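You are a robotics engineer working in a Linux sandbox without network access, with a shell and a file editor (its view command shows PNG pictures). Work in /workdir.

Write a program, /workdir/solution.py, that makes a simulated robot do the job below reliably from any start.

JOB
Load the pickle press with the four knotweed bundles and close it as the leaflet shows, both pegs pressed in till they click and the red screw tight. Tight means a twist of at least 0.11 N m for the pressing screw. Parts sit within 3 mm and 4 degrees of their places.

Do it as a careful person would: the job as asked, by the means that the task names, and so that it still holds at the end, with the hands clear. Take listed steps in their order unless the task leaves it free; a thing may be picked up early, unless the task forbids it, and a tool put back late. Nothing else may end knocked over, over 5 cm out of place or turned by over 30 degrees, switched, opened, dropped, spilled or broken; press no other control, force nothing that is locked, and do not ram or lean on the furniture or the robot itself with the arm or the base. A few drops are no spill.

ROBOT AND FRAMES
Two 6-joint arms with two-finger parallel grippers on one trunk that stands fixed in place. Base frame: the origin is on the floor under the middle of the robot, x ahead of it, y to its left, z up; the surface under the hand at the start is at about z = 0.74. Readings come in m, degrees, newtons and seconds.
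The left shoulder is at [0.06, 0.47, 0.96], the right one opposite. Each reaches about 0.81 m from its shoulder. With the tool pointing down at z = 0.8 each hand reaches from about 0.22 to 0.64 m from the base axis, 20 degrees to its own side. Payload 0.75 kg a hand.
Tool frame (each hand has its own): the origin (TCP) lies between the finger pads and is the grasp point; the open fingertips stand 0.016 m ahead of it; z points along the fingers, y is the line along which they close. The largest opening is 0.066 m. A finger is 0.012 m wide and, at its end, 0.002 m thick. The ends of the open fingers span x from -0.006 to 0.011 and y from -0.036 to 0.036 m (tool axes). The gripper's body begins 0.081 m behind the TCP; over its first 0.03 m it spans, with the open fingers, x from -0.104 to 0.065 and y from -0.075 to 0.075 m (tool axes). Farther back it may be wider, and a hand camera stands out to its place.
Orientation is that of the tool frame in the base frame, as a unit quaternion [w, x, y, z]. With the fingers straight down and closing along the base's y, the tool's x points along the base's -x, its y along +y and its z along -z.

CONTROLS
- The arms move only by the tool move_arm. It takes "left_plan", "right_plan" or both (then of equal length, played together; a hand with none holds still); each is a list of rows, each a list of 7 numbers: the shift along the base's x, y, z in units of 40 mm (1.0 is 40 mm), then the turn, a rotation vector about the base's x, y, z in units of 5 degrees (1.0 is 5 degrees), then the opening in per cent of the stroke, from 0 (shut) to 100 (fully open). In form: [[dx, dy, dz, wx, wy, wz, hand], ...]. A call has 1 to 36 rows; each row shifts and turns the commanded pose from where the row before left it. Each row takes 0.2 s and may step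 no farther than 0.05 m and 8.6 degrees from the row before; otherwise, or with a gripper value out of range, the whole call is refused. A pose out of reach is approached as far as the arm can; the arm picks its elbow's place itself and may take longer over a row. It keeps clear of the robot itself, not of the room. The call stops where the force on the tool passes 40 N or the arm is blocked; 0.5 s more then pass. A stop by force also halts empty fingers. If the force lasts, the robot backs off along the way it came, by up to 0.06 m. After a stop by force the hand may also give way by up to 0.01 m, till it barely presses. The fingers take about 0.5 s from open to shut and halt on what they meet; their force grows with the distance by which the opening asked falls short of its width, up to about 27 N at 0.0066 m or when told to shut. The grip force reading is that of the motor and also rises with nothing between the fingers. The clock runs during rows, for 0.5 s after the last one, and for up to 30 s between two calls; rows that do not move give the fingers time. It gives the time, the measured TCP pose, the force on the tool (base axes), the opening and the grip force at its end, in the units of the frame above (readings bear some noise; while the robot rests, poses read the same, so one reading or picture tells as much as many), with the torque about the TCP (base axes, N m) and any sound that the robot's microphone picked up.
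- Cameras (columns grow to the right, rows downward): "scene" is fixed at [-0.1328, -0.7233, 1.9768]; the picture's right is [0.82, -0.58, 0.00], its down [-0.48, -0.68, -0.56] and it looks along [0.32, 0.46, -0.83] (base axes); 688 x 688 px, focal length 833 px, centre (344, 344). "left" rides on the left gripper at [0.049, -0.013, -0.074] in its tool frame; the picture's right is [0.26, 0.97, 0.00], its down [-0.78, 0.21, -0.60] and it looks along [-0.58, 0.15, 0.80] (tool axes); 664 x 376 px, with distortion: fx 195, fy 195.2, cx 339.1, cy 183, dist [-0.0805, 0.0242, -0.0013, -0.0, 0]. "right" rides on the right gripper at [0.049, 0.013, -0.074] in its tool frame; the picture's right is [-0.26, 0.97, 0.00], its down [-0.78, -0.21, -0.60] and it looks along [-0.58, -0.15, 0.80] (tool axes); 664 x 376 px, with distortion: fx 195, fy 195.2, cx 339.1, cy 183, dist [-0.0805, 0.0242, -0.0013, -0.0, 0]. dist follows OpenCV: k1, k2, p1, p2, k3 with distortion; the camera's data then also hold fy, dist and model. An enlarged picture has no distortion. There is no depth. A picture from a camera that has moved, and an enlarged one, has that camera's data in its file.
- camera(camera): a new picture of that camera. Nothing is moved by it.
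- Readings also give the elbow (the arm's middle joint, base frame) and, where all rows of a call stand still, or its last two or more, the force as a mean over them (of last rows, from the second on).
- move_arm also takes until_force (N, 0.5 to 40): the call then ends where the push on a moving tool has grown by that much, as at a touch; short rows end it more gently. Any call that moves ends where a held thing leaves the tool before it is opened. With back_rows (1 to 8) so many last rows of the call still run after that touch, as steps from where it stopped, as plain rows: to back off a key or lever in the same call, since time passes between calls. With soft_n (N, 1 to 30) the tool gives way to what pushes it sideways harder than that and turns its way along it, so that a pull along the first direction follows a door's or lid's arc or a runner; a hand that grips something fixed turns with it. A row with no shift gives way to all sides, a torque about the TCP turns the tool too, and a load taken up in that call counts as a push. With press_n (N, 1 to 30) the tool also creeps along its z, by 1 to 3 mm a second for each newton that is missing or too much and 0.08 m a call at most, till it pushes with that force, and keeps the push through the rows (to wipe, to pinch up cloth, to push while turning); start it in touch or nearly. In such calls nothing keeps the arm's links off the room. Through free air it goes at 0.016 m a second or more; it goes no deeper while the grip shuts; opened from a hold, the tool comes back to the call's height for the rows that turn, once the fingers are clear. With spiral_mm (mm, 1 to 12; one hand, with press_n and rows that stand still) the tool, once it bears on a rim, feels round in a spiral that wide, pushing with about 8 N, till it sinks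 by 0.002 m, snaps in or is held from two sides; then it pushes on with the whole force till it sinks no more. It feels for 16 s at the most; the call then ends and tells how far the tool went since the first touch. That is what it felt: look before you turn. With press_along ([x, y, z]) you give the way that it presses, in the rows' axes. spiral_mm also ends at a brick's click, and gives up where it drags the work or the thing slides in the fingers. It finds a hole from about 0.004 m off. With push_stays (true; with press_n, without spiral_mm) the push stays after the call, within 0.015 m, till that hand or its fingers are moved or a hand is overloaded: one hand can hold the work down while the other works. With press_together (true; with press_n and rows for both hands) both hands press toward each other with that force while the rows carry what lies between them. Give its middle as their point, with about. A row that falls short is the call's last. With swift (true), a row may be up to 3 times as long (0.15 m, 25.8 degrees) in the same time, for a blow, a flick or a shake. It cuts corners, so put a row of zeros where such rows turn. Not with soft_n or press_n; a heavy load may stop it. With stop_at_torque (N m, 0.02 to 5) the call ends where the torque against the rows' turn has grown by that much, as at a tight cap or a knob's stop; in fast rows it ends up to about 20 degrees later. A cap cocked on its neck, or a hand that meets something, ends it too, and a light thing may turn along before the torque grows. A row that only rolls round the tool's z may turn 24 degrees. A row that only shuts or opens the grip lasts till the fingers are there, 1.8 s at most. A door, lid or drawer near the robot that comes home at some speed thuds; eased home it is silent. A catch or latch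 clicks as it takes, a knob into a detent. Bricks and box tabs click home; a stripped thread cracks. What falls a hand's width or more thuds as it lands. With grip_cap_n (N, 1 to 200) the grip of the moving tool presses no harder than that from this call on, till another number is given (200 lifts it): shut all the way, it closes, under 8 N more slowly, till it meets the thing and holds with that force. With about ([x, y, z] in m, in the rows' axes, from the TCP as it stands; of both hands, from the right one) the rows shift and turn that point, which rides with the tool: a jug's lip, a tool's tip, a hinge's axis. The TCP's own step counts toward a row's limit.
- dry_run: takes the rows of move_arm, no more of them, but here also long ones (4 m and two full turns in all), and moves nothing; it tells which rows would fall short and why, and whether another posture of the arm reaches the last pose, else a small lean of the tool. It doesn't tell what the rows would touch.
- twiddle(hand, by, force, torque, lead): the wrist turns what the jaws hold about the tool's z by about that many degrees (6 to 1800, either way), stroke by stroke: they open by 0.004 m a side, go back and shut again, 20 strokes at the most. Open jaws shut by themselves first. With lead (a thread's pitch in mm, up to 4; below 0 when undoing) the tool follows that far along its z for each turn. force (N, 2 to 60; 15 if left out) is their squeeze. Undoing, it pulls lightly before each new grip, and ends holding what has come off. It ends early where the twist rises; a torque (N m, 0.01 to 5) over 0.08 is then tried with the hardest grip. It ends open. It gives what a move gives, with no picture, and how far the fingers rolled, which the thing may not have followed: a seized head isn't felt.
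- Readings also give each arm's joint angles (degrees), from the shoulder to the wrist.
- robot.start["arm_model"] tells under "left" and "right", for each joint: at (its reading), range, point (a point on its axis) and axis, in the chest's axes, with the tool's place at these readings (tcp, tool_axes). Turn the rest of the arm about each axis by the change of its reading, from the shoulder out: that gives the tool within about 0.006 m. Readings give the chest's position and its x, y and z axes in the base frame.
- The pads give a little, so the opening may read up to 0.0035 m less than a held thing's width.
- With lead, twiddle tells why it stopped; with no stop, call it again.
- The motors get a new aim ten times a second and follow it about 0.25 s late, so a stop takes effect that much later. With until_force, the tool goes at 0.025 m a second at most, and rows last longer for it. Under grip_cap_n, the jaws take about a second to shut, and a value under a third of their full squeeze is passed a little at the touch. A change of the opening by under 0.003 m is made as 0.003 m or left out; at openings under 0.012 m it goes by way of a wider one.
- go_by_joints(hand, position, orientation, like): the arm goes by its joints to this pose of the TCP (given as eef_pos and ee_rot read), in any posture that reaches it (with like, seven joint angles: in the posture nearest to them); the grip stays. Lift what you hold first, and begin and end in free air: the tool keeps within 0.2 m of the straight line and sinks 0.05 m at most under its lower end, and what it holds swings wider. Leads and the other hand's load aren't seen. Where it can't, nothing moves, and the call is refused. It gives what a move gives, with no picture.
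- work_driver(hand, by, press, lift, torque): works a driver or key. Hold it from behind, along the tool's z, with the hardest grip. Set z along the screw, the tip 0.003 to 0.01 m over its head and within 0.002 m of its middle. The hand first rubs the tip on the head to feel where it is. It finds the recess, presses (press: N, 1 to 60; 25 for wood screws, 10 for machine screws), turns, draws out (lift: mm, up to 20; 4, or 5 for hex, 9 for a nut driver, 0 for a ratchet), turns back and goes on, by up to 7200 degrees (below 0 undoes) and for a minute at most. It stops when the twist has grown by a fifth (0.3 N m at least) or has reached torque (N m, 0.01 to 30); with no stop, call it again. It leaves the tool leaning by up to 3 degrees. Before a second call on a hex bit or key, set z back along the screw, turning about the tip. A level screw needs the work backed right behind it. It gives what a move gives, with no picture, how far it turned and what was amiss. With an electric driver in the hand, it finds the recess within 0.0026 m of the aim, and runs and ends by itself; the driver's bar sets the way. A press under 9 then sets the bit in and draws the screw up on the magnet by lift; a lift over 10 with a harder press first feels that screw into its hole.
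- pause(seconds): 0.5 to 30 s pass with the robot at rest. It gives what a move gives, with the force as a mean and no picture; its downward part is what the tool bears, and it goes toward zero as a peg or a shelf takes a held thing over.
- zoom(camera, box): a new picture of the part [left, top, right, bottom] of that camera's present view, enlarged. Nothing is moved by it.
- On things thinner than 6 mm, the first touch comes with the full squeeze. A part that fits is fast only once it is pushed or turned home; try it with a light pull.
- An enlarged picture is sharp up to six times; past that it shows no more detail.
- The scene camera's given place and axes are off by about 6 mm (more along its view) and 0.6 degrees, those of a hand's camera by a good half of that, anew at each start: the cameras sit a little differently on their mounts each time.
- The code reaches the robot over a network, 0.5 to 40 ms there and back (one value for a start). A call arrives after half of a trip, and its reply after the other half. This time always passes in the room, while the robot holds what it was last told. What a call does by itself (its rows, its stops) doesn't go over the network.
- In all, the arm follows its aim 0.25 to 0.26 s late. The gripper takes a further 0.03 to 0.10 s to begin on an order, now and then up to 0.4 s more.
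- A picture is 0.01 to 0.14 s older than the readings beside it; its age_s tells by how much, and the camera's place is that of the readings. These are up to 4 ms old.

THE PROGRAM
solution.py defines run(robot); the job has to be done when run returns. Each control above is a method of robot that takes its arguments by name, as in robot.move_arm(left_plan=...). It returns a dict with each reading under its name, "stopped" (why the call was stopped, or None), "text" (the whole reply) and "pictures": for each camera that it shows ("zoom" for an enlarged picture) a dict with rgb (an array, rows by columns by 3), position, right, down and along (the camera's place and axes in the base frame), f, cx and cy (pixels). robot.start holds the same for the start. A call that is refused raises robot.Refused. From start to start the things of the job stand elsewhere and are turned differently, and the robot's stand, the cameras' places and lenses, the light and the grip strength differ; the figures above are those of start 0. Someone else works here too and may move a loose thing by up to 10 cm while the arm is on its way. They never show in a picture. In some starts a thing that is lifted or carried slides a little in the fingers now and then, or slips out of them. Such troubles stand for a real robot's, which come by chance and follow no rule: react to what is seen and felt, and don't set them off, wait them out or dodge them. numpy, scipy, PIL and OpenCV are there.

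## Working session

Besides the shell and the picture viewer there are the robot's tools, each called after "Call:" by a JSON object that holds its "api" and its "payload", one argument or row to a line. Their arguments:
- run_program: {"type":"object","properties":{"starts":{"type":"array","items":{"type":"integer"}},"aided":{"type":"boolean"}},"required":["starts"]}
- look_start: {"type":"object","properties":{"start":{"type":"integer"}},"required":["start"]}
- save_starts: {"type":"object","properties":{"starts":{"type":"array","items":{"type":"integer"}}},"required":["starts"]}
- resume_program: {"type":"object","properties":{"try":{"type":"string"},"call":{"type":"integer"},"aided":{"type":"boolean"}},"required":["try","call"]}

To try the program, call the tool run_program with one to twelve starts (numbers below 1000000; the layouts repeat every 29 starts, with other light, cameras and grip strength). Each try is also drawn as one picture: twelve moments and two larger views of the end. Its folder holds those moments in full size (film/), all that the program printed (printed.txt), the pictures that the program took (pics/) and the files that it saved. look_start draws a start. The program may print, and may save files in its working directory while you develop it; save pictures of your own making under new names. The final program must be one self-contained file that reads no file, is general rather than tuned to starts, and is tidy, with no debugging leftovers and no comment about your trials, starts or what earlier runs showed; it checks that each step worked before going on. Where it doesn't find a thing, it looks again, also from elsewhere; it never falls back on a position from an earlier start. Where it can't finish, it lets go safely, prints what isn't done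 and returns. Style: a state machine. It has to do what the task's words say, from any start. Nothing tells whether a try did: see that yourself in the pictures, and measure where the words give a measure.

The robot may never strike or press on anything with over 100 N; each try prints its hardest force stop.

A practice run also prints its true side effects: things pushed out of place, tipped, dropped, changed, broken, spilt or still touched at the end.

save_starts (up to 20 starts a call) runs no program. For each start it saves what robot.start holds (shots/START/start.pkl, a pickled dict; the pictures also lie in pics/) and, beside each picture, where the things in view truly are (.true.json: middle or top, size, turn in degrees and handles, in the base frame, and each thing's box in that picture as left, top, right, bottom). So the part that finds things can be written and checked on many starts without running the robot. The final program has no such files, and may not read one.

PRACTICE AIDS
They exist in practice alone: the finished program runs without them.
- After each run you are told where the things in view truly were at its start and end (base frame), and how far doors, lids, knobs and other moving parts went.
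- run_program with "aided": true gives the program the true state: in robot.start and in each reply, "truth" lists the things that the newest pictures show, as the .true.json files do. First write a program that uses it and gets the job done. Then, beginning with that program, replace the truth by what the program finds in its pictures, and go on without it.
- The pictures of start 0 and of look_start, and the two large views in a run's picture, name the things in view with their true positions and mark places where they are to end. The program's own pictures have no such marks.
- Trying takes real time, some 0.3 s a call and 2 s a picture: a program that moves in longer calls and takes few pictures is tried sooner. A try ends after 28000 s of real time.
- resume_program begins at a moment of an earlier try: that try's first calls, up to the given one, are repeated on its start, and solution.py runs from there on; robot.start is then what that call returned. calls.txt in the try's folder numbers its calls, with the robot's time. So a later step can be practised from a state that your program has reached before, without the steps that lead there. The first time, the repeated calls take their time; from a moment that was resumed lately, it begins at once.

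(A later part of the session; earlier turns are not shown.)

```bash
cd /workdir; cat src/h_skills.py
```

```text
# ---------------------------------------------------------------- handling things

class Worker:
    """Finds, takes, carries and sets down the things on the table."""

    def __init__(self, robot, things):
        self.robot, self.things = robot, things
        self.hands = [Hand(robot, side) for side in ("left", "right")]
        self.scene = Camera(robot, "scene", camera_pose(robot.start["pictures"]["scene"]))
        self.eyes = Eyes([self.scene, *self.hands], things)
        self.map = self.eyes.map
        self.parked, self.blocked_spots = set(), []
        self.fumbles, self.chance = 0, np.random.default_rng(0)

    def other(self, hand):
        return self.hands[1 - self.hands.index(hand)]

    def station(self):
        """The frame on the table midway between the boards, with its y towards the bundle board."""
        left, right = (next(thing.pose[:3, 3] for thing in self.things if thing.shape is shape) for shape in BOARDS)
        return pose(align(Y, (left - right) * [1, 1, 0]), np.r_[(left + right)[:2] / 2, TABLE])

    def room(self, *ignored):
        """The room for planning with both arms folded away, and without some things."""
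        obstacles = [(ROBOT_BODY, np.eye(4))]
        if all(thing.known for thing in self.things if thing.shape in BOARDS):
            obstacles.append((NEXT_TABLE, self.station()))
        for thing in self.things:
            if not isinstance(thing.root, Hand) and thing not in ignored and thing.root not in ignored:
                at = thing.pose if thing.known else thing.last_seen if thing.local is None else None
                obstacles += [] if at is None else [(thing.shape, at)]
        return Room(obstacles)

    def room_for(self, hand):
        """All that is in a hand's way just now."""
        other = self.other(hand)
        return Room(self.room().obstacles + other.obstacles(other.pose) + other.burden(other.pose))

    def clearances(self, hand, tools, room=None):
        """The least gap that a hand and its load would have at some tool poses; minus infinity out of reach."""
        gaps = np.full(len(tools), -np.inf)
        within = hand.arm.slack(hand.arm.postures(hand.as_read(tools))) > -3
        opening = max(hand.arm.width, hand.arm.opening)
        gaps[within] = (room or self.room_for(hand)).clearance(tools[within], opening, hand.load_points())
        return gaps

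    # -- moving

    def check(self, hand, got_through=True):
        """Make sure after a move that it was not stopped and that the load is still there."""
        load = hand.load
        if load and hand.arm.width < max(0.9 * hand.grasp.width - 6 * MM, 0.5 * MM):
            self.map.forget(load)
            hand.load, load.last_seen[2, 3] = None, TABLE + load.shape.rest[2, 3]
            raise Setback(f"the {load.name} slipped out of the fingers")
        if not got_through:
            raise Setback(f"the {hand.name} arm was held back: {hand.arm.trouble}")

    def line(self, hand, target):
        self.check(hand, hand.arm.line(hand.as_read(target)))

    def settle(self, hand, start, target, **limits):
        self.check(hand, hand.arm.settle(hand.as_read(start), hand.as_read(target), **limits))

    def retreat(self, hand):
        """Draw a hand out from among things, upwards or backwards."""
        back, options = -hand.pose[:3, 2], []
        for way in (UP, unit(UP + back), back):
            tools = np.array([moved(hand.pose, mm * MM * way) for mm in range(0, 121, 10)])
            gaps = np.minimum(self.clearances(hand, tools), 14 * MM)
            end = gaps.argmax()
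            options.append((gaps[end] + 3 * np.minimum(gaps[:end + 1], MM).sum() - 3 * MM * (end + 1), end, tools[end]))
        _, end, target = max(options, key=lambda option: option[0])
        if end:
            self.line(hand, target)

    def travel(self, hand, target):
        self.parked.discard(hand)
        hand.arm.trim = np.zeros(6)
        try:
            corners = free_way(self.room_for(hand), hand, target)
        except Setback:
            self.retreat(hand)
            corners = free_way(self.room_for(hand), hand, target)
        self.check(hand, hand.arm.follow(corners + corners[-1:] * 2))

    def park(self, hand):
        """Fold an arm back, off the table and out of the scene camera's way."""
        if hand not in self.parked:
            inward = -np.sign(hand.arm.shoulder[1])
            rest = moved(spin(UP, 80 * inward) @ DOWN, hand.arm.shoulder + [0.03, 0.23 * inward, 0.04])
            self.travel(hand, hand.true(rest))
            self.parked.add(hand)

    # -- looking

    def look(self, hand, thing):
        """See a loose thing from where a hand is. If it is no longer in its place, look round for it."""
        if self.eyes.observe(hand, thing):
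            return
        middle = thing.pose[:2, 3]
        self.map.forget(thing)
        self.eyes.search(hand, [thing], np.array([middle - 0.13, middle + 0.13]))
        raise Setback(f"the {thing.name} is not where it was")

    def face(self, hand, thing, near, toll=2.0):
        """Go to a free pose about a working pose from which a hand sees a thing well; toll weighs its distance."""
        across = unit(near[:3, 1] * [1, 1, 0])
        offsets = np.array([up * UP + side * across + ahead * np.cross(UP, across) for up in (0, 0.03, 0.07, 0.12)
                            for side in np.linspace(-0.1, 0.1, 5) for ahead in np.linspace(-0.12, 0.12, 7)])
        tools = np.array([moved(near, offset) for offset in offsets])
        free = self.clearances(hand, tools) > 6 * MM
        if not free.any():
            raise Setback(f"the {hand.name} hand has nowhere to look from")
        merits = self.eyes.shares(hand, tools[free], thing, thing.pose) - toll * norm(offsets[free])
        self.travel(hand, tools[free][merits.argmax()])

    def posts(self, hand, point, room):
        """Free poses from which an empty hand's camera bears on a point, and how awkward each is."""
        bearing = np.degrees(np.arctan2(*(point - hand.arm.shoulder)[1::-1]))
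        options = [(abs(swing) / 300 + abs(slope - 42) / 100 + distance / 500,
                    moved(spin(UP, bearing + swing) @ spin(Y, slope - 75) @ DOWN, point)
                    @ spin(Y, -15) @ shift(z=-distance - 74) @ spin(Y, 15) @ shift(-49, 0, 74))
                   for swing in range(-60, 61, 20) for slope in (30, 42, 54) for distance in (150, 190, 240)]
        costs, tools = (np.array(part) for part in zip(*options))
        hand.arm.opening = Arm.OPEN
        free = self.clearances(hand, tools, room) > 35 * MM
        return tools[free], costs[free]

    def inspect(self, thing):
        """Take a fresh look at a loose thing from near by. Returns the hand that looked."""
        spot = thing.pose[:2, 3]
        for hand in sorted(self.hands, key=lambda hand: norm(hand.arm.shoulder[:2] - spot)):
            if hand.load:
                continue
            self.park(self.other(hand))
            tools, costs = self.posts(hand, np.r_[spot, TABLE + 0.04], self.room_for(hand))
            if len(tools):
                whim = self.chance.uniform(0, 0.12 * self.fumbles, len(costs))
                self.travel(hand, tools[(costs + whim - 3 * tools[:, 2, 3]).argmin()])
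                self.map.loosen(thing, spread((3, 3, 1), 3))
                self.look(hand, thing)
                return hand
        raise Setback(f"no hand can look at the {thing.name}")

    def lookouts(self):
        """The hands and free tool poses from which to look down on the table."""
        found = []
        for hand in self.hands:
            if not hand.load:
                shoulder, hand.arm.opening = hand.arm.shoulder, Arm.OPEN
                tools = np.array([
                    moved(spin(UP, bearing), shoulder) @ shift(reach, 0, rise) @ spin(UP, swing) @ spin(Y, -tilt) @ DOWN
                    for bearing in -np.sign(shoulder[1]) * np.arange(-20, 61, 16) for reach in (250, 330, 410, 490)
                    for rise in (-30, 30) for swing in (-70, -35, 0, 35, 70) for tilt in (0, 20)])
                found.append((hand, tools[self.clearances(hand, tools, self.room()) > 40 * MM]))
        return found

    def likelihoods(self, thing, spots):
        """How likely a missing thing is to lie at each of some spots."""
        if thing.last_seen is not None:
            return 0.03 + np.exp(-(norm(spots[:, :2] - thing.last_seen[:2, 3]) / 0.12) ** 2)
        return np.where((spots[:, 1] > 0) == (thing.shape in (BUNDLE, BUNDLE_BOARD, GRID)), 1, 0.25)

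    def find(self):
        """Look for all things whose places are not known: with the scene camera, then from the hands."""
        def missing():
            return [thing for thing in self.things if thing.local is None]

        if not missing():
            return
        for hand in self.hands:
            if not hand.load:
                self.park(hand)
        leniency = min(0.1 + 0.02 * self.fumbles, 0.25)
        if self.eyes.search(self.scene, missing(), WORK_AREA, leniency):
            return
        spots = np.array([(x, y, TABLE + 0.015) for x in np.arange(0.26, 0.85, 0.04) for y in np.arange(-0.62, 0.67, 0.04)])
        views = [(hand, tool, chances) for hand, tools in self.lookouts()
                 for tool, chances in zip(tools, self.eyes.chances(hand, tools, spots))]
        reaches = np.min([norm(spots[:, :2] - hand.arm.shoulder[:2]) for hand in self.hands], axis=0)
        unsearched = self.chance.uniform(1 / (1 + self.fumbles), 1, len(spots)) * np.clip((0.8 - reaches) / 0.15, 0.1, 1)
        for _ in range(min(8, len(views))):
            weights = unsearched * sum(self.likelihoods(thing, spots) for thing in missing())
            hand, tool, chances = views.pop(np.argmax([view[2] @ weights for view in views]))
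            self.park(self.other(hand))
            self.travel(hand, tool)
            shown = spots[chances > 0, :2]
            if self.eyes.search(hand, missing(), np.array([shown.min(0) - 0.04, shown.max(0) + 0.04]), leniency):
                return
            unsearched *= 1 - 0.9 * chances
        raise Setback("not found: " + ", ".join(thing.name for thing in missing()))

    # -- taking and letting go

    def take(self, plan, thing, lift=25):
        """Pick a thing up as planned, by some mm, and see how it lies in the fingers."""
        hand, grasp = plan.hand, plan.grasp

        def tool(back):
            return backed(thing.pose @ grasp.tool, back)

        self.park(self.other(hand))
        self.retreat(hand)
        hand.arm.grip(grasp.opening)
        thing.misses.append((hand, thing.pose @ grasp.tool))
        self.face(hand, thing, tool(70), 1.5)
        self.look(hand, thing)
        self.travel(hand, tool(45))
        self.settle(hand, tool(45), tool(28), within=2 * MM, tries=2)
        self.look(hand, thing)
        self.settle(hand, tool(32), tool(18), within=MM, tries=4)
        self.line(hand, tool(0))
        if norm(hand.arm.lag()) > 4 * MM:
            self.line(hand, tool(45))
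            self.map.loosen(thing, spread((4, 4, 1), (1, 1, 6)))
            raise Setback(f"the fingers met something on the way to the {thing.name}")
        self.eyes.observe(hand, thing)
        seen = inverse(hand.pose) @ thing.pose
        width = hand.arm.grip(0)
        if not -4.5 < (width - grasp.width) / MM < 4 + 0.35 * grasp.askew or width < 0.5 * MM:
            hand.arm.grip(max(grasp.opening, width + 5 * MM))
            self.line(hand, tool(45))
            self.map.loosen(thing, spread((8, 8, 1), (2, 2, 10)))
            raise Setback(f"the fingers did not close on the {thing.name} as they should")
        thing.misses.clear()
        planned = inverse(grasp.tool)
        hand.grasp, self.fumbles = copy(grasp), 0
        self.hold(hand, thing, nudged(planned, twist_to(planned, seen) * [1, 0, 1, 0, 1, 0]) @ grasp.snap)
        self.map.loosen(thing, spread(0.1 * grasp.askew, (0, 0, 0.3 * grasp.askew)))
        self.line(hand, raised(hand.pose, lift))
        self.see_load(hand, hand)

    def hold(self, hand, thing, local):
        """Note that the fingers have closed on a thing, about at a pose in the tool frame."""
        play = 1.2 + 0.04 / thing.shape.radius
        self.map.enter(thing, hand.pose @ local, spread((1, 0.5, 1), play, hand.pose), beside=hand, carrier=hand)
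        hand.load = thing

    def see_load(self, camera, hand):
        """Measure how a hand's load lies in its fingers. Tells whether the camera could make it out."""
        self.map.loosen(hand.load, spread((0.35, 0.1, 0.35), (0.2, 0.4, 0.2), hand.pose))
        return self.eyes.observe(camera, hand.load)

    def lower(self, hand, target, heights, give=3.0):
        """Go down through some heights (mm) over a tool pose till the hand trails by give (mm). Tells its height."""
        for height, most in np.broadcast(heights, give):
            self.line(hand, raised(target, height))
            if -hand.arm.lag()[2] > most * MM:
                break
        return (hand.pose[2, 3] - target[2, 3]) / MM

    def release(self, hand):
        """Open the fingers. The load stays on the map as a loose thing."""
        self.map.enter(hand.load, hand.load.pose, spread(0, 0), beside=hand.load)
        hand.load = None
        hand.arm.grip(max(hand.grasp.freed, hand.arm.width + 4 * MM))

    def let_go(self, hand):
        tool = hand.pose
        self.release(hand)
        self.line(hand, backed(tool, 45))

    def stages(self, thing, xs=range(-130, 121, 42), ys=range(-480, 481, 48), step=30):
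        """Poses in which a thing would lie flat and free on the table or a board."""
        shape, station, found = thing.shape, self.station(), []
        for x in xs:
            for y in ys:
                for yaw in range(0, shape.period, step):
                    at = station @ shift(x, y) @ spin(UP, yaw) @ shape.rest
                    outline = apply(at, grown(shape.skin, 10 * MM))
                    heights = self.eyes.support(outline)
                    if (np.ptp(heights) == 0 and apply(inverse(station), outline)[:, 0].min() > -0.17
                            and all(norm(at[:2, 3] - spot) > 0.025 for spot in self.blocked_spots)):
                        found.append(moved(at, UP * (heights[0] - TABLE)))
        found = np.reshape(found, (-1, 4, 4))
        leeway = self.room(thing).leeway(apply(found, shape.skin))
        found = found[leeway >= min(18 * MM, leeway.max(initial=0) - 4 * MM)]
        return np.vstack([found, found @ spin(UP, 180)]) if shape.period == 180 else found

    def set_down(self, hand, goal):
        """Lay the load down at a free place."""
        thing = hand.load

        def tool(height):
            return raised(goal @ inverse(thing.local), height)

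        self.park(self.other(hand))
        self.travel(hand, tool(32))
        self.see_load(hand, hand)
        self.settle(hand, tool(32), tool(18), within=2 * MM, tries=2)
        self.see_load(hand, hand)
        if self.lower(hand, tool(0), (8, 4, 0, -3, -6, -9, -12), (5, 5, 3, 3, 3, 3, 3)) > 5 + len(self.blocked_spots):
            self.blocked_spots.append(goal[:2, 3])
            self.line(hand, tool(32))
            raise Setback(f"the {thing.name} met something on the way down")
        self.map.loosen(thing, spread((0, 0, 2), 0))
        self.map.touch(thing, goal[2, 3])
        self.line(hand, hand.pose)
        self.let_go(hand)
        thing.local = pose(goal[:3, :3], np.r_[thing.pose[:2, 3], goal[2, 3]])
        self.map.loosen(thing, spread((3, 3, 0.5), (1, 1, 4)))

    def onward(self, hand, goals, lift, surcharges=0):
        """The plan for putting a load, as it now lies in the fingers, at one of some goals."""
        hand.grasp.tool = inverse(hand.load.local)
        planner = Planner(self.room(), [hand], [hand.grasp])
        planner.misfits[:] = 0
        return planner.direct(0, planner.puts(goals, lift, surcharges))

    def put_aside(self, hand):
        """Set a load down near the middle of the table."""
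        stages = self.stages(hand.load)
        plan = self.onward(hand, stages, 32, 8 * norm(stages[:, :2, 3] - self.station()[:2, 3]))
        if np.isinf(plan.cost):
            raise Setback(f"there is no place to put the {hand.load.name} down")
        self.set_down(hand, stages[plan.choice])

    def put_down_here(self, hand):
        """Lower a load onto whatever is under it."""
        with suppress(Setback):
            self.lower(hand, hand.pose, range(-6, -200, -6), 5)
        if hand.load:
            self.let_go(hand)

    def first_leg(self, thing, goals, lift, surcharges, toll):
        """How best to take a loose thing towards one of some goals, and where to set it down on the way, if at all.

        Setting it down has to save more than the toll.
        """
        for grasps in (GRASPS[thing.shape], [grasp.narrowed() for grasp in GRASPS[thing.shape]]):
            planner = Planner(self.room(thing), self.hands, grasps)
            takes, puts = planner.takes(thing), planner.puts(goals, lift, surcharges)
            plan = planner.direct(takes, puts)
            if plan.cost >= 9 and np.isfinite(takes).any() and np.isfinite(puts[0]).any():
                stages = self.stages(thing)
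                relay = planner.relay(takes, puts, stages, 30 + 50 * norm(stages[:, :2, 3] - goals[0, :2, 3]))
                if relay.cost + toll < plan.cost:
                    return relay, stages[relay.choice]
            if np.isfinite(plan.cost):
                return plan, None
        if self.fumbles % 2 and np.isinf(takes).all():
            self.rescue(thing)
        else:
            self.inspect(thing)
        raise Setback(f"no hand could bring the {thing.name} to its place")

    def rescue(self, thing):
        """Move a thing that none of its proper grasps can get at to a free place."""
        planner = Planner(self.room(thing), self.hands, RESCUE_GRASPS[thing.shape])
        costs = planner.takes(thing) + [grasp.askew / 12 for grasp in planner.grasps]
        if np.isfinite(costs).any():
            h, g = np.unravel_index(costs.argmin(), costs.shape)
            self.take(Plan(self.hands[h], planner.grasps[g], None, costs[h, g]), thing)
            self.put_aside(self.hands[h])

    def fetch(self, thing, goals, lift, surcharges=0):
        """Get a thing into a hand that can put it at one of some goals, by way of the table if need be."""
        for hand in self.hands:
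            if hand.load is thing and self.fumbles < 3:
                self.see_load(hand, hand)
                plan = self.onward(hand, goals, lift, surcharges)
                if plan.cost < 12:
                    return plan
            if hand.load:
                self.put_aside(hand)
        for toll in (1, 4, 10):
            plan, stage = self.first_leg(thing, goals, lift, surcharges, toll)
            self.take(plan, thing)
            if stage is not None:
                self.set_down(plan.hand, stage)
                continue
            revised = self.onward(plan.hand, goals, lift, surcharges)
            if np.isfinite(revised.cost):
                return revised
            distance, angle = gap(plan.grasp.tool, revised.grasp.tool)
            if distance < 4 * MM and angle < 9:
                return plan
            self.put_aside(plan.hand)
        raise Setback(f"the {thing.name} does not come to lie handily")
```

```bash
cd /workdir; sed -n 1,330p src/i_job.py
```

```text
# ---------------------------------------------------------------- the job

class Seat:
    """A place in the tub's frame (mm), with the poses in which a part may be brought there.

    entry: how far over the seat the part first meets the press
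    drops, rolls, aside: from what heights, how far tipped about its y and how far off in x it is let go
    """

    def __init__(self, x, z, entry, yaws=(0, 180), drops=(0,), rolls=(0,), aside=0):
        self.at, self.entry = shift(x, 0, z), entry
        ways = [(drop, roll, yaw) for roll in rolls for drop in drops for yaw in yaws]
        self.poses = np.array([shift(x + aside, 0, z + drop) @ spin(Y, roll) @ spin(UP, yaw)
                               for drop, roll, yaw in ways])
        self.surcharges = np.array([0.1 * (drop - drops[0]) + 0.05 * abs(roll) for drop, roll, _ in ways])


ALL_ROUND = range(0, 360, 15)
GRID_SEAT = Seat(0, 4, 62, drops=(3,))
BUNDLE_SEATS = ([Seat(x, 21.7, 58, drops=(8, 11), rolls=(-6, 6, 0), aside=-2.5 * np.sign(x)) for x in (60.5, -60.5)]
                + [Seat(x, 21.7, 58, drops=(8, 12, 17)) for x in (23, -23)])
PLATE_SEAT = Seat(0, 35.4, 31, drops=(3,))
RIM_SEAT = Seat(0, 60.5, 5.5)
PEG_SEATS = [Seat(x, 78, 15.8, ALL_ROUND) for x in (LUG, -LUG)]
SCREW_SEAT = Seat(0, 108.5, 17.6, ALL_ROUND)
WING_GRASPS = [Grasp((0, 0, 0.6), 7, 56, 66, yaw) for yaw in (90, -90)]
FINGERTIP_GRASPS = [Grasp((0, 0, 7.5), 0, 0, 0, yaw, lean) for yaw in range(0, 360, 30) for lean in (-24, -12, 0, 12, 24)]
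COVERS = (GRID, PLATE, LID)
THREAD_PITCH = 4 * MM
TIGHT = 0.17


class State(Enum):
    SURVEY = "find the parts"
    TUB = "stand the tub within easy reach"
    GRID = "put the grid into the tub"
    BUNDLES = "lay the four bundles on the grid"
    PLATE = "put the plate on the bundles"
    LID = "put the lid on"
    PEGS = "press both pegs in till they click"
    SCREW = "put the screw into the lid"
    TIGHTEN = "tighten the screw"
    CLEAR = "take the hands away"
    DONE = "nothing"


LOADING = (State.GRID, State.BUNDLES, State.PLATE, State.LID)


class PressJob(Worker):
    """Each state's handler does one piece of work and returns the next state, or raises a Setback.

    A part counts as fitted once it has the tub as its carrier.
    """

    PATIENCE = 16

    def __init__(self, robot):
        self.tub, self.lid = Thing("tub", TUB), Thing("lid", LID)
        self.grid, self.plate, self.screw = Thing("grid", GRID), Thing("plate", PLATE), Thing("screw", SCREW)
        self.bundles = [Thing("bundle", BUNDLE) for _ in BUNDLE_SEATS]
        self.pegs = [Thing("peg", PEG) for _ in PEG_SEATS]
        super().__init__(robot, [
            Thing("leaflet", LEAFLET), Thing("press board", PRESS_BOARD), Thing("bundle board", BUNDLE_BOARD),
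            self.tub, self.lid, self.grid, self.plate, self.screw, *self.bundles, *self.pegs])
        self.calibrated, self.clicked, self.straightenings = set(), set(), 0
        self.site, self.pending = None, State.GRID
        self.handlers = {
            State.SURVEY: self.survey, State.TUB: self.place_tub, State.GRID: self.fit_grid,
            State.BUNDLES: self.fit_bundle, State.PLATE: self.fit_plate, State.LID: self.fit_lid,
            State.PEGS: self.fit_peg, State.SCREW: self.fit_screw, State.TIGHTEN: self.tighten,
            State.CLEAR: self.clear}

    def run(self):
        state, setbacks = State.SURVEY, 0
        while state is not State.DONE and setbacks < self.PATIENCE:
            try:
                if setbacks:
                    self.recover()
                if state not in (State.SURVEY, State.CLEAR):
                    self.find()
                if state in LOADING and self.tub_has_strayed():
                    self.pending, state = state, State.TUB
                state, setbacks = self.handlers[state](), 0
            except (Setback, self.robot.Refused, np.linalg.LinAlgError) as trouble:
                print(f"Trying to {state.value}: {trouble}")
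                setbacks += 1
                self.fumbles += not isinstance(trouble, Slide)
        if state is State.DONE:
            print("The press is loaded and closed, both pegs have clicked and the screw is tight.")
        else:
            self.give_up(self.pending if state is State.TUB else state)

    def tub_has_strayed(self):
        distance, angle = gap(self.site, self.tub.pose)
        return distance > 0.025 or angle > 12

    def recover(self):
        """Get clear after a setback, in which the tub may have been nudged."""
        if self.tub.known and self.tub.carrier is None:
            self.map.loosen(self.tub, spread((4, 4, 0), (0, 0, 2.5)))
        for hand in self.hands:
            if hand not in self.parked:
                self.map.loosen(hand, spread(2 * min(self.fumbles, 4), 0.3 * min(self.fumbles, 4)))
                with suppress(Setback):
                    self.retreat(hand)
                    self.uncover_tub(hand)

    def uncover_tub(self, hand):
        """Take a load out from over the tub, where it is in the cameras' way."""
        tub = self.tub.pose if self.tub.known else self.tub.last_seen
        if hand.load not in (None, self.tub) and norm((hand.load.pose - tub)[:2, 3]) < 0.14:
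            homeward = unit((hand.arm.shoulder - hand.pose[:3, 3]) * [1, 1, 0])
            self.travel(hand, moved(hand.pose, 0.02 * UP + 0.14 * homeward))

    def give_up(self, state):
        """Set down what is held, at a free place if one can be had, and take the hands away."""
        for hand in self.hands:
            for way in (self.put_aside, self.put_aside, self.put_aside, self.put_down_here, self.park, self.park):
                with suppress(Setback, self.robot.Refused):
                    if bool(hand.load) != (way == self.park):
                        way(hand)
        states = list(State)
        print("Not done: " + "; ".join(left.value for left in states[states.index(state):-2]))

    # -- steps common to all parts

    def loose(self, things):
        """Those things that are not fitted yet; if one of them is in a hand or in the tub, just that one."""
        things = [thing for thing in things if thing.carrier is not self.tub]
        return [thing for thing in things if thing.carrier or self.over_tub(thing)][:1] or things

    def over_tub(self, thing):
        return (abs(self.in_tub(thing)[:2, 3]) < [0.11, 0.054]).all()

    def in_tub(self, thing):
        return inverse(self.tub.pose) @ thing.pose

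    def vacant(self, seats, things):
        return [seat for seat in seats
                if not any(thing.carrier is self.tub and gap(thing.local, seat.at)[0] < 12 * MM for thing in things)]

    def easiest(self, things, seat):
        """The thing that is most easily brought to a seat."""
        def cost(thing):
            planner = Planner(self.room(thing), self.hands, GRASPS[thing.shape])
            takes = planner.takes(thing)
            return min(planner.direct(takes, puts).cost, 12 + takes.min())

        if len(things) == 1:
            return things[0]
        puts = Planner(self.room(), self.hands, GRASPS[things[0].shape]).puts(
            self.tub.pose @ seat.poses, seat.entry + 25, seat.surcharges)
        return min(things, key=cost)

    def over(self, hand, goal, height):
        """The tool pose that holds the load some mm over a pose in the tub's frame."""
        return self.tub.pose @ raised(goal, height) @ inverse(hand.load.local)

    def post_watcher(self, hand, tool):
        """Bring the other hand to where it sees the tub, and the load with the tool at a pose. Returns that hand."""
        watcher, at = self.other(hand), tool @ hand.load.local
        obstacles = hand.obstacles(tool)
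        middle = (at[:3, 3] + apply(self.tub.pose, RIM_SEAT.at[:3, 3]) / 2) / 1.5
        tools, costs = self.posts(watcher, middle, Room(self.room_for(watcher).obstacles + obstacles + hand.burden(tool)))
        if len(tools) == 0:
            return None
        rays = unit(at[:3, 3] - (tools @ watcher.mount)[:, :3, 3])
        merits = (self.eyes.shares(watcher, tools, hand.load, at, obstacles)
                  + 1.5 * self.eyes.shares(watcher, tools, self.tub, self.tub.pose)
                  + np.minimum(norm(np.cross(rays, unit(at[:3, 3] - (tool @ hand.mount)[:3, 3]))), 0.85)
                  + 0.4 * np.minimum(abs(rays @ tool[:3, 1]), 0.5))
        self.travel(watcher, tools[(merits - costs).argmax()])
        self.look(watcher, self.tub)
        return watcher

    def see_tub(self, camera):
        """Bring a camera into step with the tub, by its rim and by the grid while that is in sight."""
        bare = self.grid.carrier is self.tub and sum(bundle.carrier is self.tub for bundle in self.bundles) < 2
        return any([self.eyes.observe(camera, self.tub), bare and self.eyes.observe(camera, self.grid, firm=True)])

    def sight(self, hand, watcher=None, hole=None):
        """Measure the load against the tub, or against a hole in it, with both hands' cameras."""
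        thing, tub_seen, load_seen = hand.load, [], []
        for camera in filter(None, (watcher, hand)):
            if hole is not None:
                tub_seen.append(self.eyes.pinpoint(camera, self.tub, apply(self.tub.pose, hole)))
            else:
                tub_seen.append(thing is self.lid or self.see_tub(camera))
            load_seen.append(self.see_load(camera, hand))
        if not any(load_seen) or thing.shape in COVERS and not (load_seen[0] or self.fumbles > 2):
            raise Setback(f"the {thing.name} is not to be made out in the fingers")
        if not any(tub_seen) and not (thing.shape in COVERS and self.fumbles > 0):
            raise Setback("the tub is not to be seen")

    def hover(self, hand, watcher, goal, height, tolerance, hole=None):
        """Hold the load lined up (within a tolerance, mm) some mm over a pose in the tub's frame."""
        thing = hand.load
        marks = thing.shape.bounds if hole is None else np.array([thing.shape.points[:, 2].min() * UP, 0 * UP])
        for attempt in range(7):
            level = height + (0 if attempt else 9)
            self.settle(hand, self.over(hand, goal, level + 14), self.over(hand, goal, level), tries=min(2 + attempt, 4))
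            self.sight(hand, watcher, hole)
            distance, angle = gap(inverse(hand.grasp.tool), thing.local)
            if distance > 5 * MM or angle > 7:
                raise Slide(f"the {thing.name} has slid in the fingers")
            misses = (apply(self.in_tub(thing), marks) - apply(goal, marks)) / MM - level * UP
            if (attempt or tolerance > 2) and abs(misses * [1, 1, 0.3]).max() < tolerance * (0.85 + 0.15 * attempt):
                return
        raise Setback(f"the {thing.name} could not be lined up")

    def bring(self, thing, seat, margin, tolerance, hole=None):
        """Fetch a thing and hold it a margin (mm) short of entering at its seat.

        Returns the hand, the watching hand if there is one, and the pose aimed at in the tub's frame.
        """
        plan = self.fetch(thing, self.tub.pose @ seat.poses, seat.entry + 25, seat.surcharges)
        hand, goal = plan.hand, seat.poses[plan.choice]
        height = seat.entry + margin - (goal[2, 3] - seat.at[2, 3]) / MM
        watcher = self.post_watcher(hand, self.over(hand, goal, height))
        if not watcher:
            self.park(self.other(hand))
        if thing.shape not in COVERS or not watcher:
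            self.face(hand, self.tub, self.over(hand, goal, height + 20))
            self.look(hand, self.tub)
        self.travel(hand, self.over(hand, goal, height + 25))
        self.map.loosen(thing, spread((1.5, 0.1, 1.5), (0.3, 2, 0.3), hand.pose))
        self.hover(hand, watcher, goal, height, tolerance, hole)
        return hand, watcher, goal

    def enter_tub(self, hand, goal, heights):
        """Lower the load into the tub through some heights (mm) over its goal."""
        if self.lower(hand, self.over(hand, goal, 0), heights, 5.5) > heights[-1] + 5.5:
            self.line(hand, raised(hand.pose, 15))
            raise Setback(f"the {hand.load.name} caught on the tub")

    def sits(self, thing, cameras, seat, within):
        """Look at a part that was let go at its seat. Tells whether it is within (mm, degrees) of it."""
        local = self.in_tub(thing)
        flat = moved(spin(UP, yaw_of(local)), np.r_[local[:2, 3], seat.at[2, 3]])
        self.map.enter(thing, self.tub.pose @ flat, spread((1.5, 1.5, 0.5), (0.7, 0.7, 1.5)), self.tub, self.tub)
        self.map.loosen(self.tub, spread((1, 1, 0), (0, 0, 0.6)))
        if not any([self.see_tub(camera) and self.eyes.observe(camera, thing) for camera in cameras if camera]):
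            return False
        distance, angle = min((gap(thing.local, seat.at @ spin(UP, yaw)) for yaw in (0, 180)), key=lambda off: off[1])
        return distance < within[0] * MM and angle < within[1]

    def review(self, thing, hand, watcher, seat, within):
        """Count a part as fitted if it is seen to sit in its place."""
        self.face(hand, thing, hand.pose, 1.0)
        if not self.sits(thing, (hand, watcher), seat, within):
            self.map.enter(thing, thing.pose, spread(1, 1), beside=thing)
            raise Setback(f"the {thing.name} does not sit in its place")

    def lay(self, hand, watcher, goal):
        """Let the load go at a pose in the tub's frame, just over its seat, so that nothing is dragged along."""
        marks = hand.load.shape.bounds
        for _ in range(3):
            self.settle(hand, self.over(hand, goal, 8), self.over(hand, goal, 0), within=0.8 * MM, tries=3)
            self.sight(hand, watcher)
            misses = (apply(self.in_tub(hand.load), marks) - apply(goal, marks)) / MM
            if abs(misses.mean(0) * [1, 1, 0.4]).max() < 0.8 and abs(misses[:, :2]).max() < 1.8:
                break
        else:
            if norm(misses.mean(0)[:2]) > 2.3 and self.fumbles < 3:
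                raise Setback(f"the {hand.load.name} does not come to its place")
        self.let_go(hand)

    def fit_flat(self, thing, seat):
        """Put the grid or the plate into the tub."""
        hand, watcher, goal = self.bring(thing, seat, 11, 1.1)
        self.enter_tub(hand, goal, seat.entry - np.array([3, 9, 17]))
        self.see_load(hand, hand)
        if angle_between(self.in_tub(thing)[:3, 2], UP) > 5:
            raise Setback(f"the {thing.name} is askew")
        self.enter_tub(hand, goal, [height for height in (32, 18, 6) if height < seat.entry - 17])
        self.sight(hand, watcher)
        self.lay(hand, watcher, goal)
        self.review(thing, hand, watcher, seat, (4.5, 3.5))

    # -- states

    def survey(self):
        for hand in self.hands:
            if hand not in self.calibrated:
                if not hand.calibrate() and self.fumbles < 4:
                    self.line(hand, moved(hand.pose, 0.025 * X))
                    raise Setback(f"the {hand.name} camera could not make out its fingers")
                self.calibrated.add(hand)
        self.find()
        return State.TUB

    def efforts(self, sites):
        """How awkward the rest of the job would be with the tub at each of some sites."""
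        home = pose(at=TABLE * UP)
        bundles = [bundle for bundle in self.bundles if bundle.carrier is not self.tub]
        steps = [(self.grid, GRID_SEAT), *zip(bundles, self.vacant(BUNDLE_SEATS, self.bundles)), (self.plate, PLATE_SEAT),
                 (self.lid, RIM_SEAT), *zip(self.pegs, PEG_SEATS), (self.screw, SCREW_SEAT)]
        steps = [(thing, seat) for thing, seat in steps if thing.carrier is not self.tub]
        wings = np.array([SCREW_SEAT.at @ spin(UP, yaw) @ WING_GRASPS[0].tool for yaw in (0, 120, 240)])
        total = np.minimum(2 * np.min([strain(hand, sites[:, None] @ wings, 50) for hand in self.hands], (0, 2)), 60)
        total += 10 * np.exp(-self.room(self.tub).leeway(apply(sites, TUB.skin)) / (25 * MM))
        for thing, seat in steps:
            planner = Planner(Room([(TUB, home)]), self.hands, GRASPS[thing.shape])
            takes = np.minimum(Planner(self.room(thing), self.hands, planner.grasps).takes(thing), 8)
            goals = seat.poses[::2] if thing.shape.period == 360 else seat.poses[-2:]
            fits = np.array([planner.misfits[g] + planner.place_cost(home @ goals[0], g) if np.isfinite(misfit)
                             else np.inf for g, misfit in enumerate(planner.misfits)])
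            usable = np.isfinite(fits)
            tools = sites[:, None, None] @ goals[:, None] @ planner.tools[usable]
            costs = [strain(hand, tools, seat.entry + 25) + (fits + take)[usable] for hand, take in zip(self.hands, takes)]
            total += np.minimum(np.min(costs, (0, 2, 3)), 30)
        return total

    def place_tub(self):
        tub = self.tub
        sites = self.stages(tub, range(-110, 81, 27), range(-90, 91, 30), 20)
        sites = sites[:len(sites) // 2]
        efforts = self.efforts(np.vstack([tub.pose[None], sites]))
        extra = efforts - efforts.min()
        bearable = 6 + 3 * self.fumbles ** 2 + 8 * (self.grid.carrier is tub)
        if tub.carrier is not None or extra[0] >= bearable:
            sites = np.vstack([sites, sites @ spin(UP, 180)])
            plan = self.fetch(tub, sites, 32, np.tile(extra[1:], 2))
            self.set_down(plan.hand, sites[plan.choice])
            self.face(plan.hand, tub, plan.hand.pose)
            self.look(plan.hand, tub)
        self.site = tub.pose
```

```bash
cd /workdir; sed -n 331,600p src/i_job.py
```

```text
        return self.pending

    def fit_grid(self):
        self.fit_flat(self.grid, GRID_SEAT)
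        return State.BUNDLES

    def fit_bundle(self):
        seats, bundles = self.vacant(BUNDLE_SEATS, self.bundles), self.loose(self.bundles)
        if not seats:
            return State.PLATE if self.straightenings >= 6 or self.bundles_lie_right() else State.BUNDLES
        bundle = self.easiest(bundles, seats[0])
        if bundle.carrier is None and self.over_tub(bundle):
            self.see_tub(self.inspect(bundle))
            seat = min(seats, key=lambda seat: gap(seat.at, self.in_tub(bundle))[0])
            if self.in_tub(bundle)[2, 3] < seat.at[2, 3] + 5 * MM and self.fumbles < 4:
                self.straighten(bundle, seat)
                return State.BUNDLES
        hand, watcher, goal = self.bring(bundle, seats[0], 7, 2.5)
        self.enter_tub(hand, goal, (38, 22, 8))
        self.lay_bundle(hand, watcher, goal, seats[0])
        return State.BUNDLES

    def lay_bundle(self, hand, watcher, goal, seat):
        """Let a bundle go over its bay, allowing for how it slides off fingers that are tipped."""
        bundle, slant = hand.load, self.tub.pose[:3, 0] @ hand.pose[:3, 2]
        self.sight(hand, watcher)
        self.lay(hand, watcher, moved(goal, (seat.at[0, 3] - 5 * MM * slant - goal[0, 3]) * X))
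        self.review(bundle, hand, watcher, seat, self.bundle_tolerance())

    def bundle_tolerance(self):
        """How far (mm, degrees) a bundle may seem to lie off; less is asked the more has been tried."""
        return np.add((2.3, 3.3), 0.15 * self.straightenings + 4 * (self.straightenings >= 6))

    def bundles_lie_right(self):
        """Look over all four bundles. Those that are off their places count as loose again."""
        hand = self.inspect(self.tub)
        for bundle in self.bundles:
            seat = min(BUNDLE_SEATS, key=lambda seat: gap(seat.at, bundle.local)[0])
            if not self.sits(bundle, [hand], seat, self.bundle_tolerance() + 0.3):
                self.map.enter(bundle, bundle.pose, spread(1, 1), beside=bundle)
                return False
        return True

    def straighten(self, bundle, seat):
        """Set right a bundle that lies in its bay but off its place."""
        planner = Planner(self.room(bundle), self.hands, BAY_GRASPS)
        goals = self.tub.pose @ seat.poses
        plan = planner.direct(3 * planner.takes(bundle), planner.puts(goals, 30, seat.surcharges))
        self.straightenings += 1
        if self.straightenings > 6:
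            self.map.enter(bundle, bundle.pose, spread(0, 0), beside=bundle, carrier=self.tub)
            return
        if np.isinf(plan.cost):
            raise Setback("no hand can straighten the bundle")
        hand = plan.hand
        self.take(plan, bundle, 12)
        revised = self.onward(hand, goals, 30, seat.surcharges)
        goal = seat.poses[(revised if np.isfinite(revised.cost) else plan).choice]
        self.lay_bundle(hand, self.post_watcher(hand, hand.pose), goal, seat)

    def fit_plate(self):
        self.fit_flat(self.plate, PLATE_SEAT)
        return State.LID

    def lid_is_down(self):
        """Whether all of the lid's lip has sunk into the tub."""
        corners = apply(self.in_tub(self.lid), block(79, 49, (0, 0)))
        return corners[:, 2].max() < RIM_SEAT.at[2, 3] + 2.7 * MM

    def fit_lid(self):
        tub, lid = self.tub, self.lid
        hand, watcher, goal = self.bring(lid, RIM_SEAT, 10, 1.3)
        self.line(hand, self.over(hand, goal, 5))
        for _ in range(3):
            hand.arm.feel(-hand.local[2, :3], 8, 4)
            self.check(hand)
            self.map.loosen(lid, spread(0.5, 1))
            self.sight(hand, watcher)
            if self.lid_is_down():
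                break
        else:
            self.map.loosen(tub, spread((7, 7, 0), (0, 0, 3)))
            self.line(hand, raised(hand.pose, 30))
            raise Setback("the lid did not sink into the tub")
        self.let_go(hand)
        self.map.loosen(lid, spread(1, 0.7))
        seen = [self.eyes.observe(camera, lid) for camera in (watcher, hand) if camera]
        if not (any(seen) and self.lid_is_down()):
            raise Setback("the lid does not sit in its place")
        level = moved(spin(UP, yaw_of(lid.pose @ inverse(goal))), np.r_[lid.pose[:2, 3], tub.pose[2, 3]])
        self.map.enter(tub, level, spread((1, 1, 1.5), 0.7), beside=lid)
        tub.shape = LIDDED_TUB
        self.things.remove(lid)
        return State.PEGS

    def plug(self, thing, seat):
        """Bring a peg or the screw to its hole and put its tip in. Returns what bring does."""
        hole = seat.at[:3, 3] + (seat.entry * MM + thing.shape.points[:, 2].min()) * UP
        hand, watcher, goal = self.bring(thing, seat, 5, 0.9, hole)
        for _ in range(3):
            heights = seat.entry - np.array([0, 3, 6, 9])
            if self.lower(hand, self.over(hand, goal, 0), heights) < seat.entry - 3.5:
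                return hand, watcher, goal
            self.hover(hand, watcher, goal, seat.entry + 5, 0.9, hole)
        raise Setback(f"the {thing.name} did not find its hole")

    def push_till_click(self, hand, target):
        """Push straight down over a tool pose, harder and harder and with a wiggle. Tells whether a click was heard."""
        arm = hand.arm
        arm.heard = ""
        for force in range(6, 28, 3):
            forces = 3.5 * (force > 10) * np.array([X, Y, -X, -Y, 0 * X]) - force * UP
            there = moved(target, (hand.pose[2, 3] - target[2, 3]) * UP)
            pushed = arm.push(hand.as_read(there), forces @ hand.local[:3, :3])
            clicked = "snap" in arm.heard or "click" in arm.heard
            if clicked or not pushed or hand.pose[2, 3] < target[2, 3] - 9 * MM:
                break
        arm.resync()
        self.check(hand)
        return clicked

    def make_sure_it_is_in(self, hand, watcher, seat):
        """Keep hold of a peg or the screw, and lift it off, unless it is seen to stand in its hole."""
        thing = hand.load
        self.map.loosen(thing, spread((2, 0.2, 2), (1, 8, 1), hand.pose))
        self.map.loosen(self.tub, spread((2, 2, 0), (0, 0, 1.5)))
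        with suppress(Setback):
            self.sight(hand, watcher)
            local = self.in_tub(thing)
            if angle_between(local[:3, 2], UP) < 12 and local[2, 3] < seat.at[2, 3] + (seat.entry - 4) * MM:
                return
        self.line(hand, raised(hand.pose, 25))
        raise Setback(f"the {thing.name} did not go into its hole")

    def stand_in_hole(self, thing, seat, hand, watcher):
        """Let go of a peg or the screw in its hole, and see that it stands there."""
        self.let_go(hand)
        local = self.in_tub(thing)
        upright = moved(spin(UP, yaw_of(local)), np.r_[seat.at[:2, 3], local[2, 3]])
        self.map.enter(thing, self.tub.pose @ upright, spread((0.7, 0.7, 2.5), 2.5), beside=self.tub, carrier=self.tub)
        self.map.loosen(self.tub, spread((3, 3, 0), (0, 0, 2)))
        seen = [self.eyes.observe(camera, self.tub) and self.eyes.observe(camera, thing)
                for camera in (watcher, hand) if camera]
        return any(seen) and gap(thing.local, seat.at)[0] < 12 * MM

    def press_peg(self, peg):
        """Press a peg that stands in its hole home with the fingertips."""
        planner = Planner(self.room(peg), self.hands, FINGERTIP_GRASPS)
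        costs = planner.takes(peg)
        if np.isinf(costs.min()):
            raise Setback("no hand can press on the peg")
        h, g = np.unravel_index(costs.argmin(), costs.shape)
        hand, tips = self.hands[h], planner.tools[g]
        self.park(self.other(hand))
        self.face(hand, self.tub, raised(peg.pose @ tips, 50))
        self.look(hand, self.tub)
        hand.arm.grip(2 * MM)
        self.travel(hand, raised(peg.pose @ tips, 26))
        self.look(hand, self.tub)
        self.settle(hand, raised(peg.pose @ tips, 24), raised(peg.pose @ tips, 10))
        self.lower(hand, peg.pose @ tips, (2, -1, -4))
        clicked = self.push_till_click(hand, raised(peg.pose @ tips, -5))
        depth = (peg.pose @ tips)[2, 3] - hand.pose[2, 3]
        self.line(hand, raised(hand.pose, 45))
        peg.local = moved(peg.local, -depth * UP)
        self.map.loosen(peg, spread((0.5, 0.5, 2), 1))
        self.map.loosen(self.tub, spread((3, 3, 0), (0, 0, 2)))
        self.look(hand, self.tub)
        if not clicked and not (self.eyes.observe(hand, peg) and peg.local[2, 3] < PEG_SEATS[0].at[2, 3] + 2 * MM):
            raise Setback("the peg did not click")
        self.clicked.add(peg)

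    def fit_peg(self):
        standing = [peg for peg in self.pegs if peg.carrier is self.tub and peg not in self.clicked]
        seats = self.vacant(PEG_SEATS, self.pegs)
        if standing:
            self.press_peg(standing[0])
        elif seats:
            peg = self.easiest(self.loose(self.pegs), seats[0])
            hand, watcher, goal = self.plug(peg, seats[0])
            if self.push_till_click(hand, self.over(hand, goal, 0)):
                self.clicked.add(peg)
            else:
                self.make_sure_it_is_in(hand, watcher, seats[0])
            if not self.stand_in_hole(peg, seats[0], hand, watcher) and peg not in self.clicked:
                self.map.forget(peg)
                raise Setback("the peg does not stand in its hole")
        return State.PEGS if standing or seats else State.SCREW

    def fit_screw(self):
        hand, watcher, goal = self.plug(self.screw, SCREW_SEAT)
        if self.lower(hand, self.over(hand, goal, 0), (5, 2, -1, -4, -7), (6, 5, 4, 4, 4)) > 5:
            raise Setback("the screw stuck in its hole")
        hand.arm.resync()
        if not self.stand_in_hole(self.screw, SCREW_SEAT, hand, watcher):
            self.map.forget(self.screw)
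            raise Setback("the screw does not stand in its hole")
        return State.TIGHTEN

    def screw_axis(self):
        return self.tub.pose @ moved(spin(UP, yaw_of(self.screw.local)), self.screw.local[2, 3] * UP)

    def tighten(self):
        """Turn the screw by its wings, half a turn at a time, till it holds against the twist."""
        tub, screw = self.tub, self.screw
        options = [(strain(hand, self.screw_axis() @ grasp.tool, 50), hand, grasp.tool) for hand in self.hands
                   for grasp in WING_GRASPS
                   if -166 < hand.arm.postures(hand.as_read(self.screw_axis() @ grasp.tool))[5] < 16]
        if not options:
            raise Setback("no hand reaches the screw from above")
        _, hand, wings = min(options, key=lambda option: option[0])
        arm = hand.arm
        self.park(self.other(hand))
        self.retreat(hand)
        arm.grip(Arm.OPEN)
        self.face(hand, tub, raised(self.screw_axis() @ wings, 50))
        self.look(hand, tub)
        self.travel(hand, raised(self.screw_axis() @ wings, 42))
        self.look(hand, tub)
        self.map.loosen(screw, spread((0.3, 0.3, 1), (0.5, 0.5, 3)))
        if not self.eyes.observe(hand, screw):
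            raise Setback("the screw is not to be made out")
        self.settle(hand, raised(self.screw_axis() @ wings, 36), raised(self.screw_axis() @ wings, 21))
        push = 2 * MM
        for _ in range(14):
            self.line(hand, self.screw_axis() @ wings)
            if abs(arm.grip(0) - 55.5 * MM) > 3 * MM:
                arm.grip(Arm.OPEN)
                raise Setback("the fingers did not close on the screw's wings")
            start, before = arm.posture[5], tub.pose
            held = inverse(hand.pose) @ screw.pose
            degrees = min(180, 140 - start)
            tight = arm.twist(arm.commanded @ shift(x=2.6), degrees, THREAD_PITCH * degrees / 360 + push, TIGHT)
            at = hand.pose @ held
            arm.grip(Arm.OPEN)
            self.map.loosen(tub, spread((2, 2, 0), (0, 0, 5)))
            self.look(hand, tub)
            along = (yaw_of(before) - yaw_of(tub.pose) + 180) % 360 - 180
            sunk = THREAD_PITCH * (arm.posture[5] - start - along) / 360
            screw.local = moved(spin(UP, yaw_of(inverse(tub.pose) @ at)), (screw.local[2, 3] - sunk) * UP)
            self.map.loosen(screw, spread((0.3, 0.3, 1), (0.5, 0.5, 2)))
            self.eyes.observe(hand, screw)
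            if tight and screw.local[2, 3] < SCREW_SEAT.at[2, 3] - 7 * MM:
                self.line(hand, raised(hand.pose, 45))
                return State.CLEAR
            push = min(push + 4 * MM * (along > 5), 10 * MM)
            wings = wings if arm.posture[5] < 16 else spin(UP, 180) @ wings
            self.check(hand, arm.follow([arm.postures(hand.as_read(raised(self.screw_axis() @ wings, 3)))]))
        raise Setback("the screw does not get tight")

    def clear(self):
        for hand in self.hands:
            self.park(hand)
        return State.DONE


def run(robot):
    PressJob(robot).run()
```

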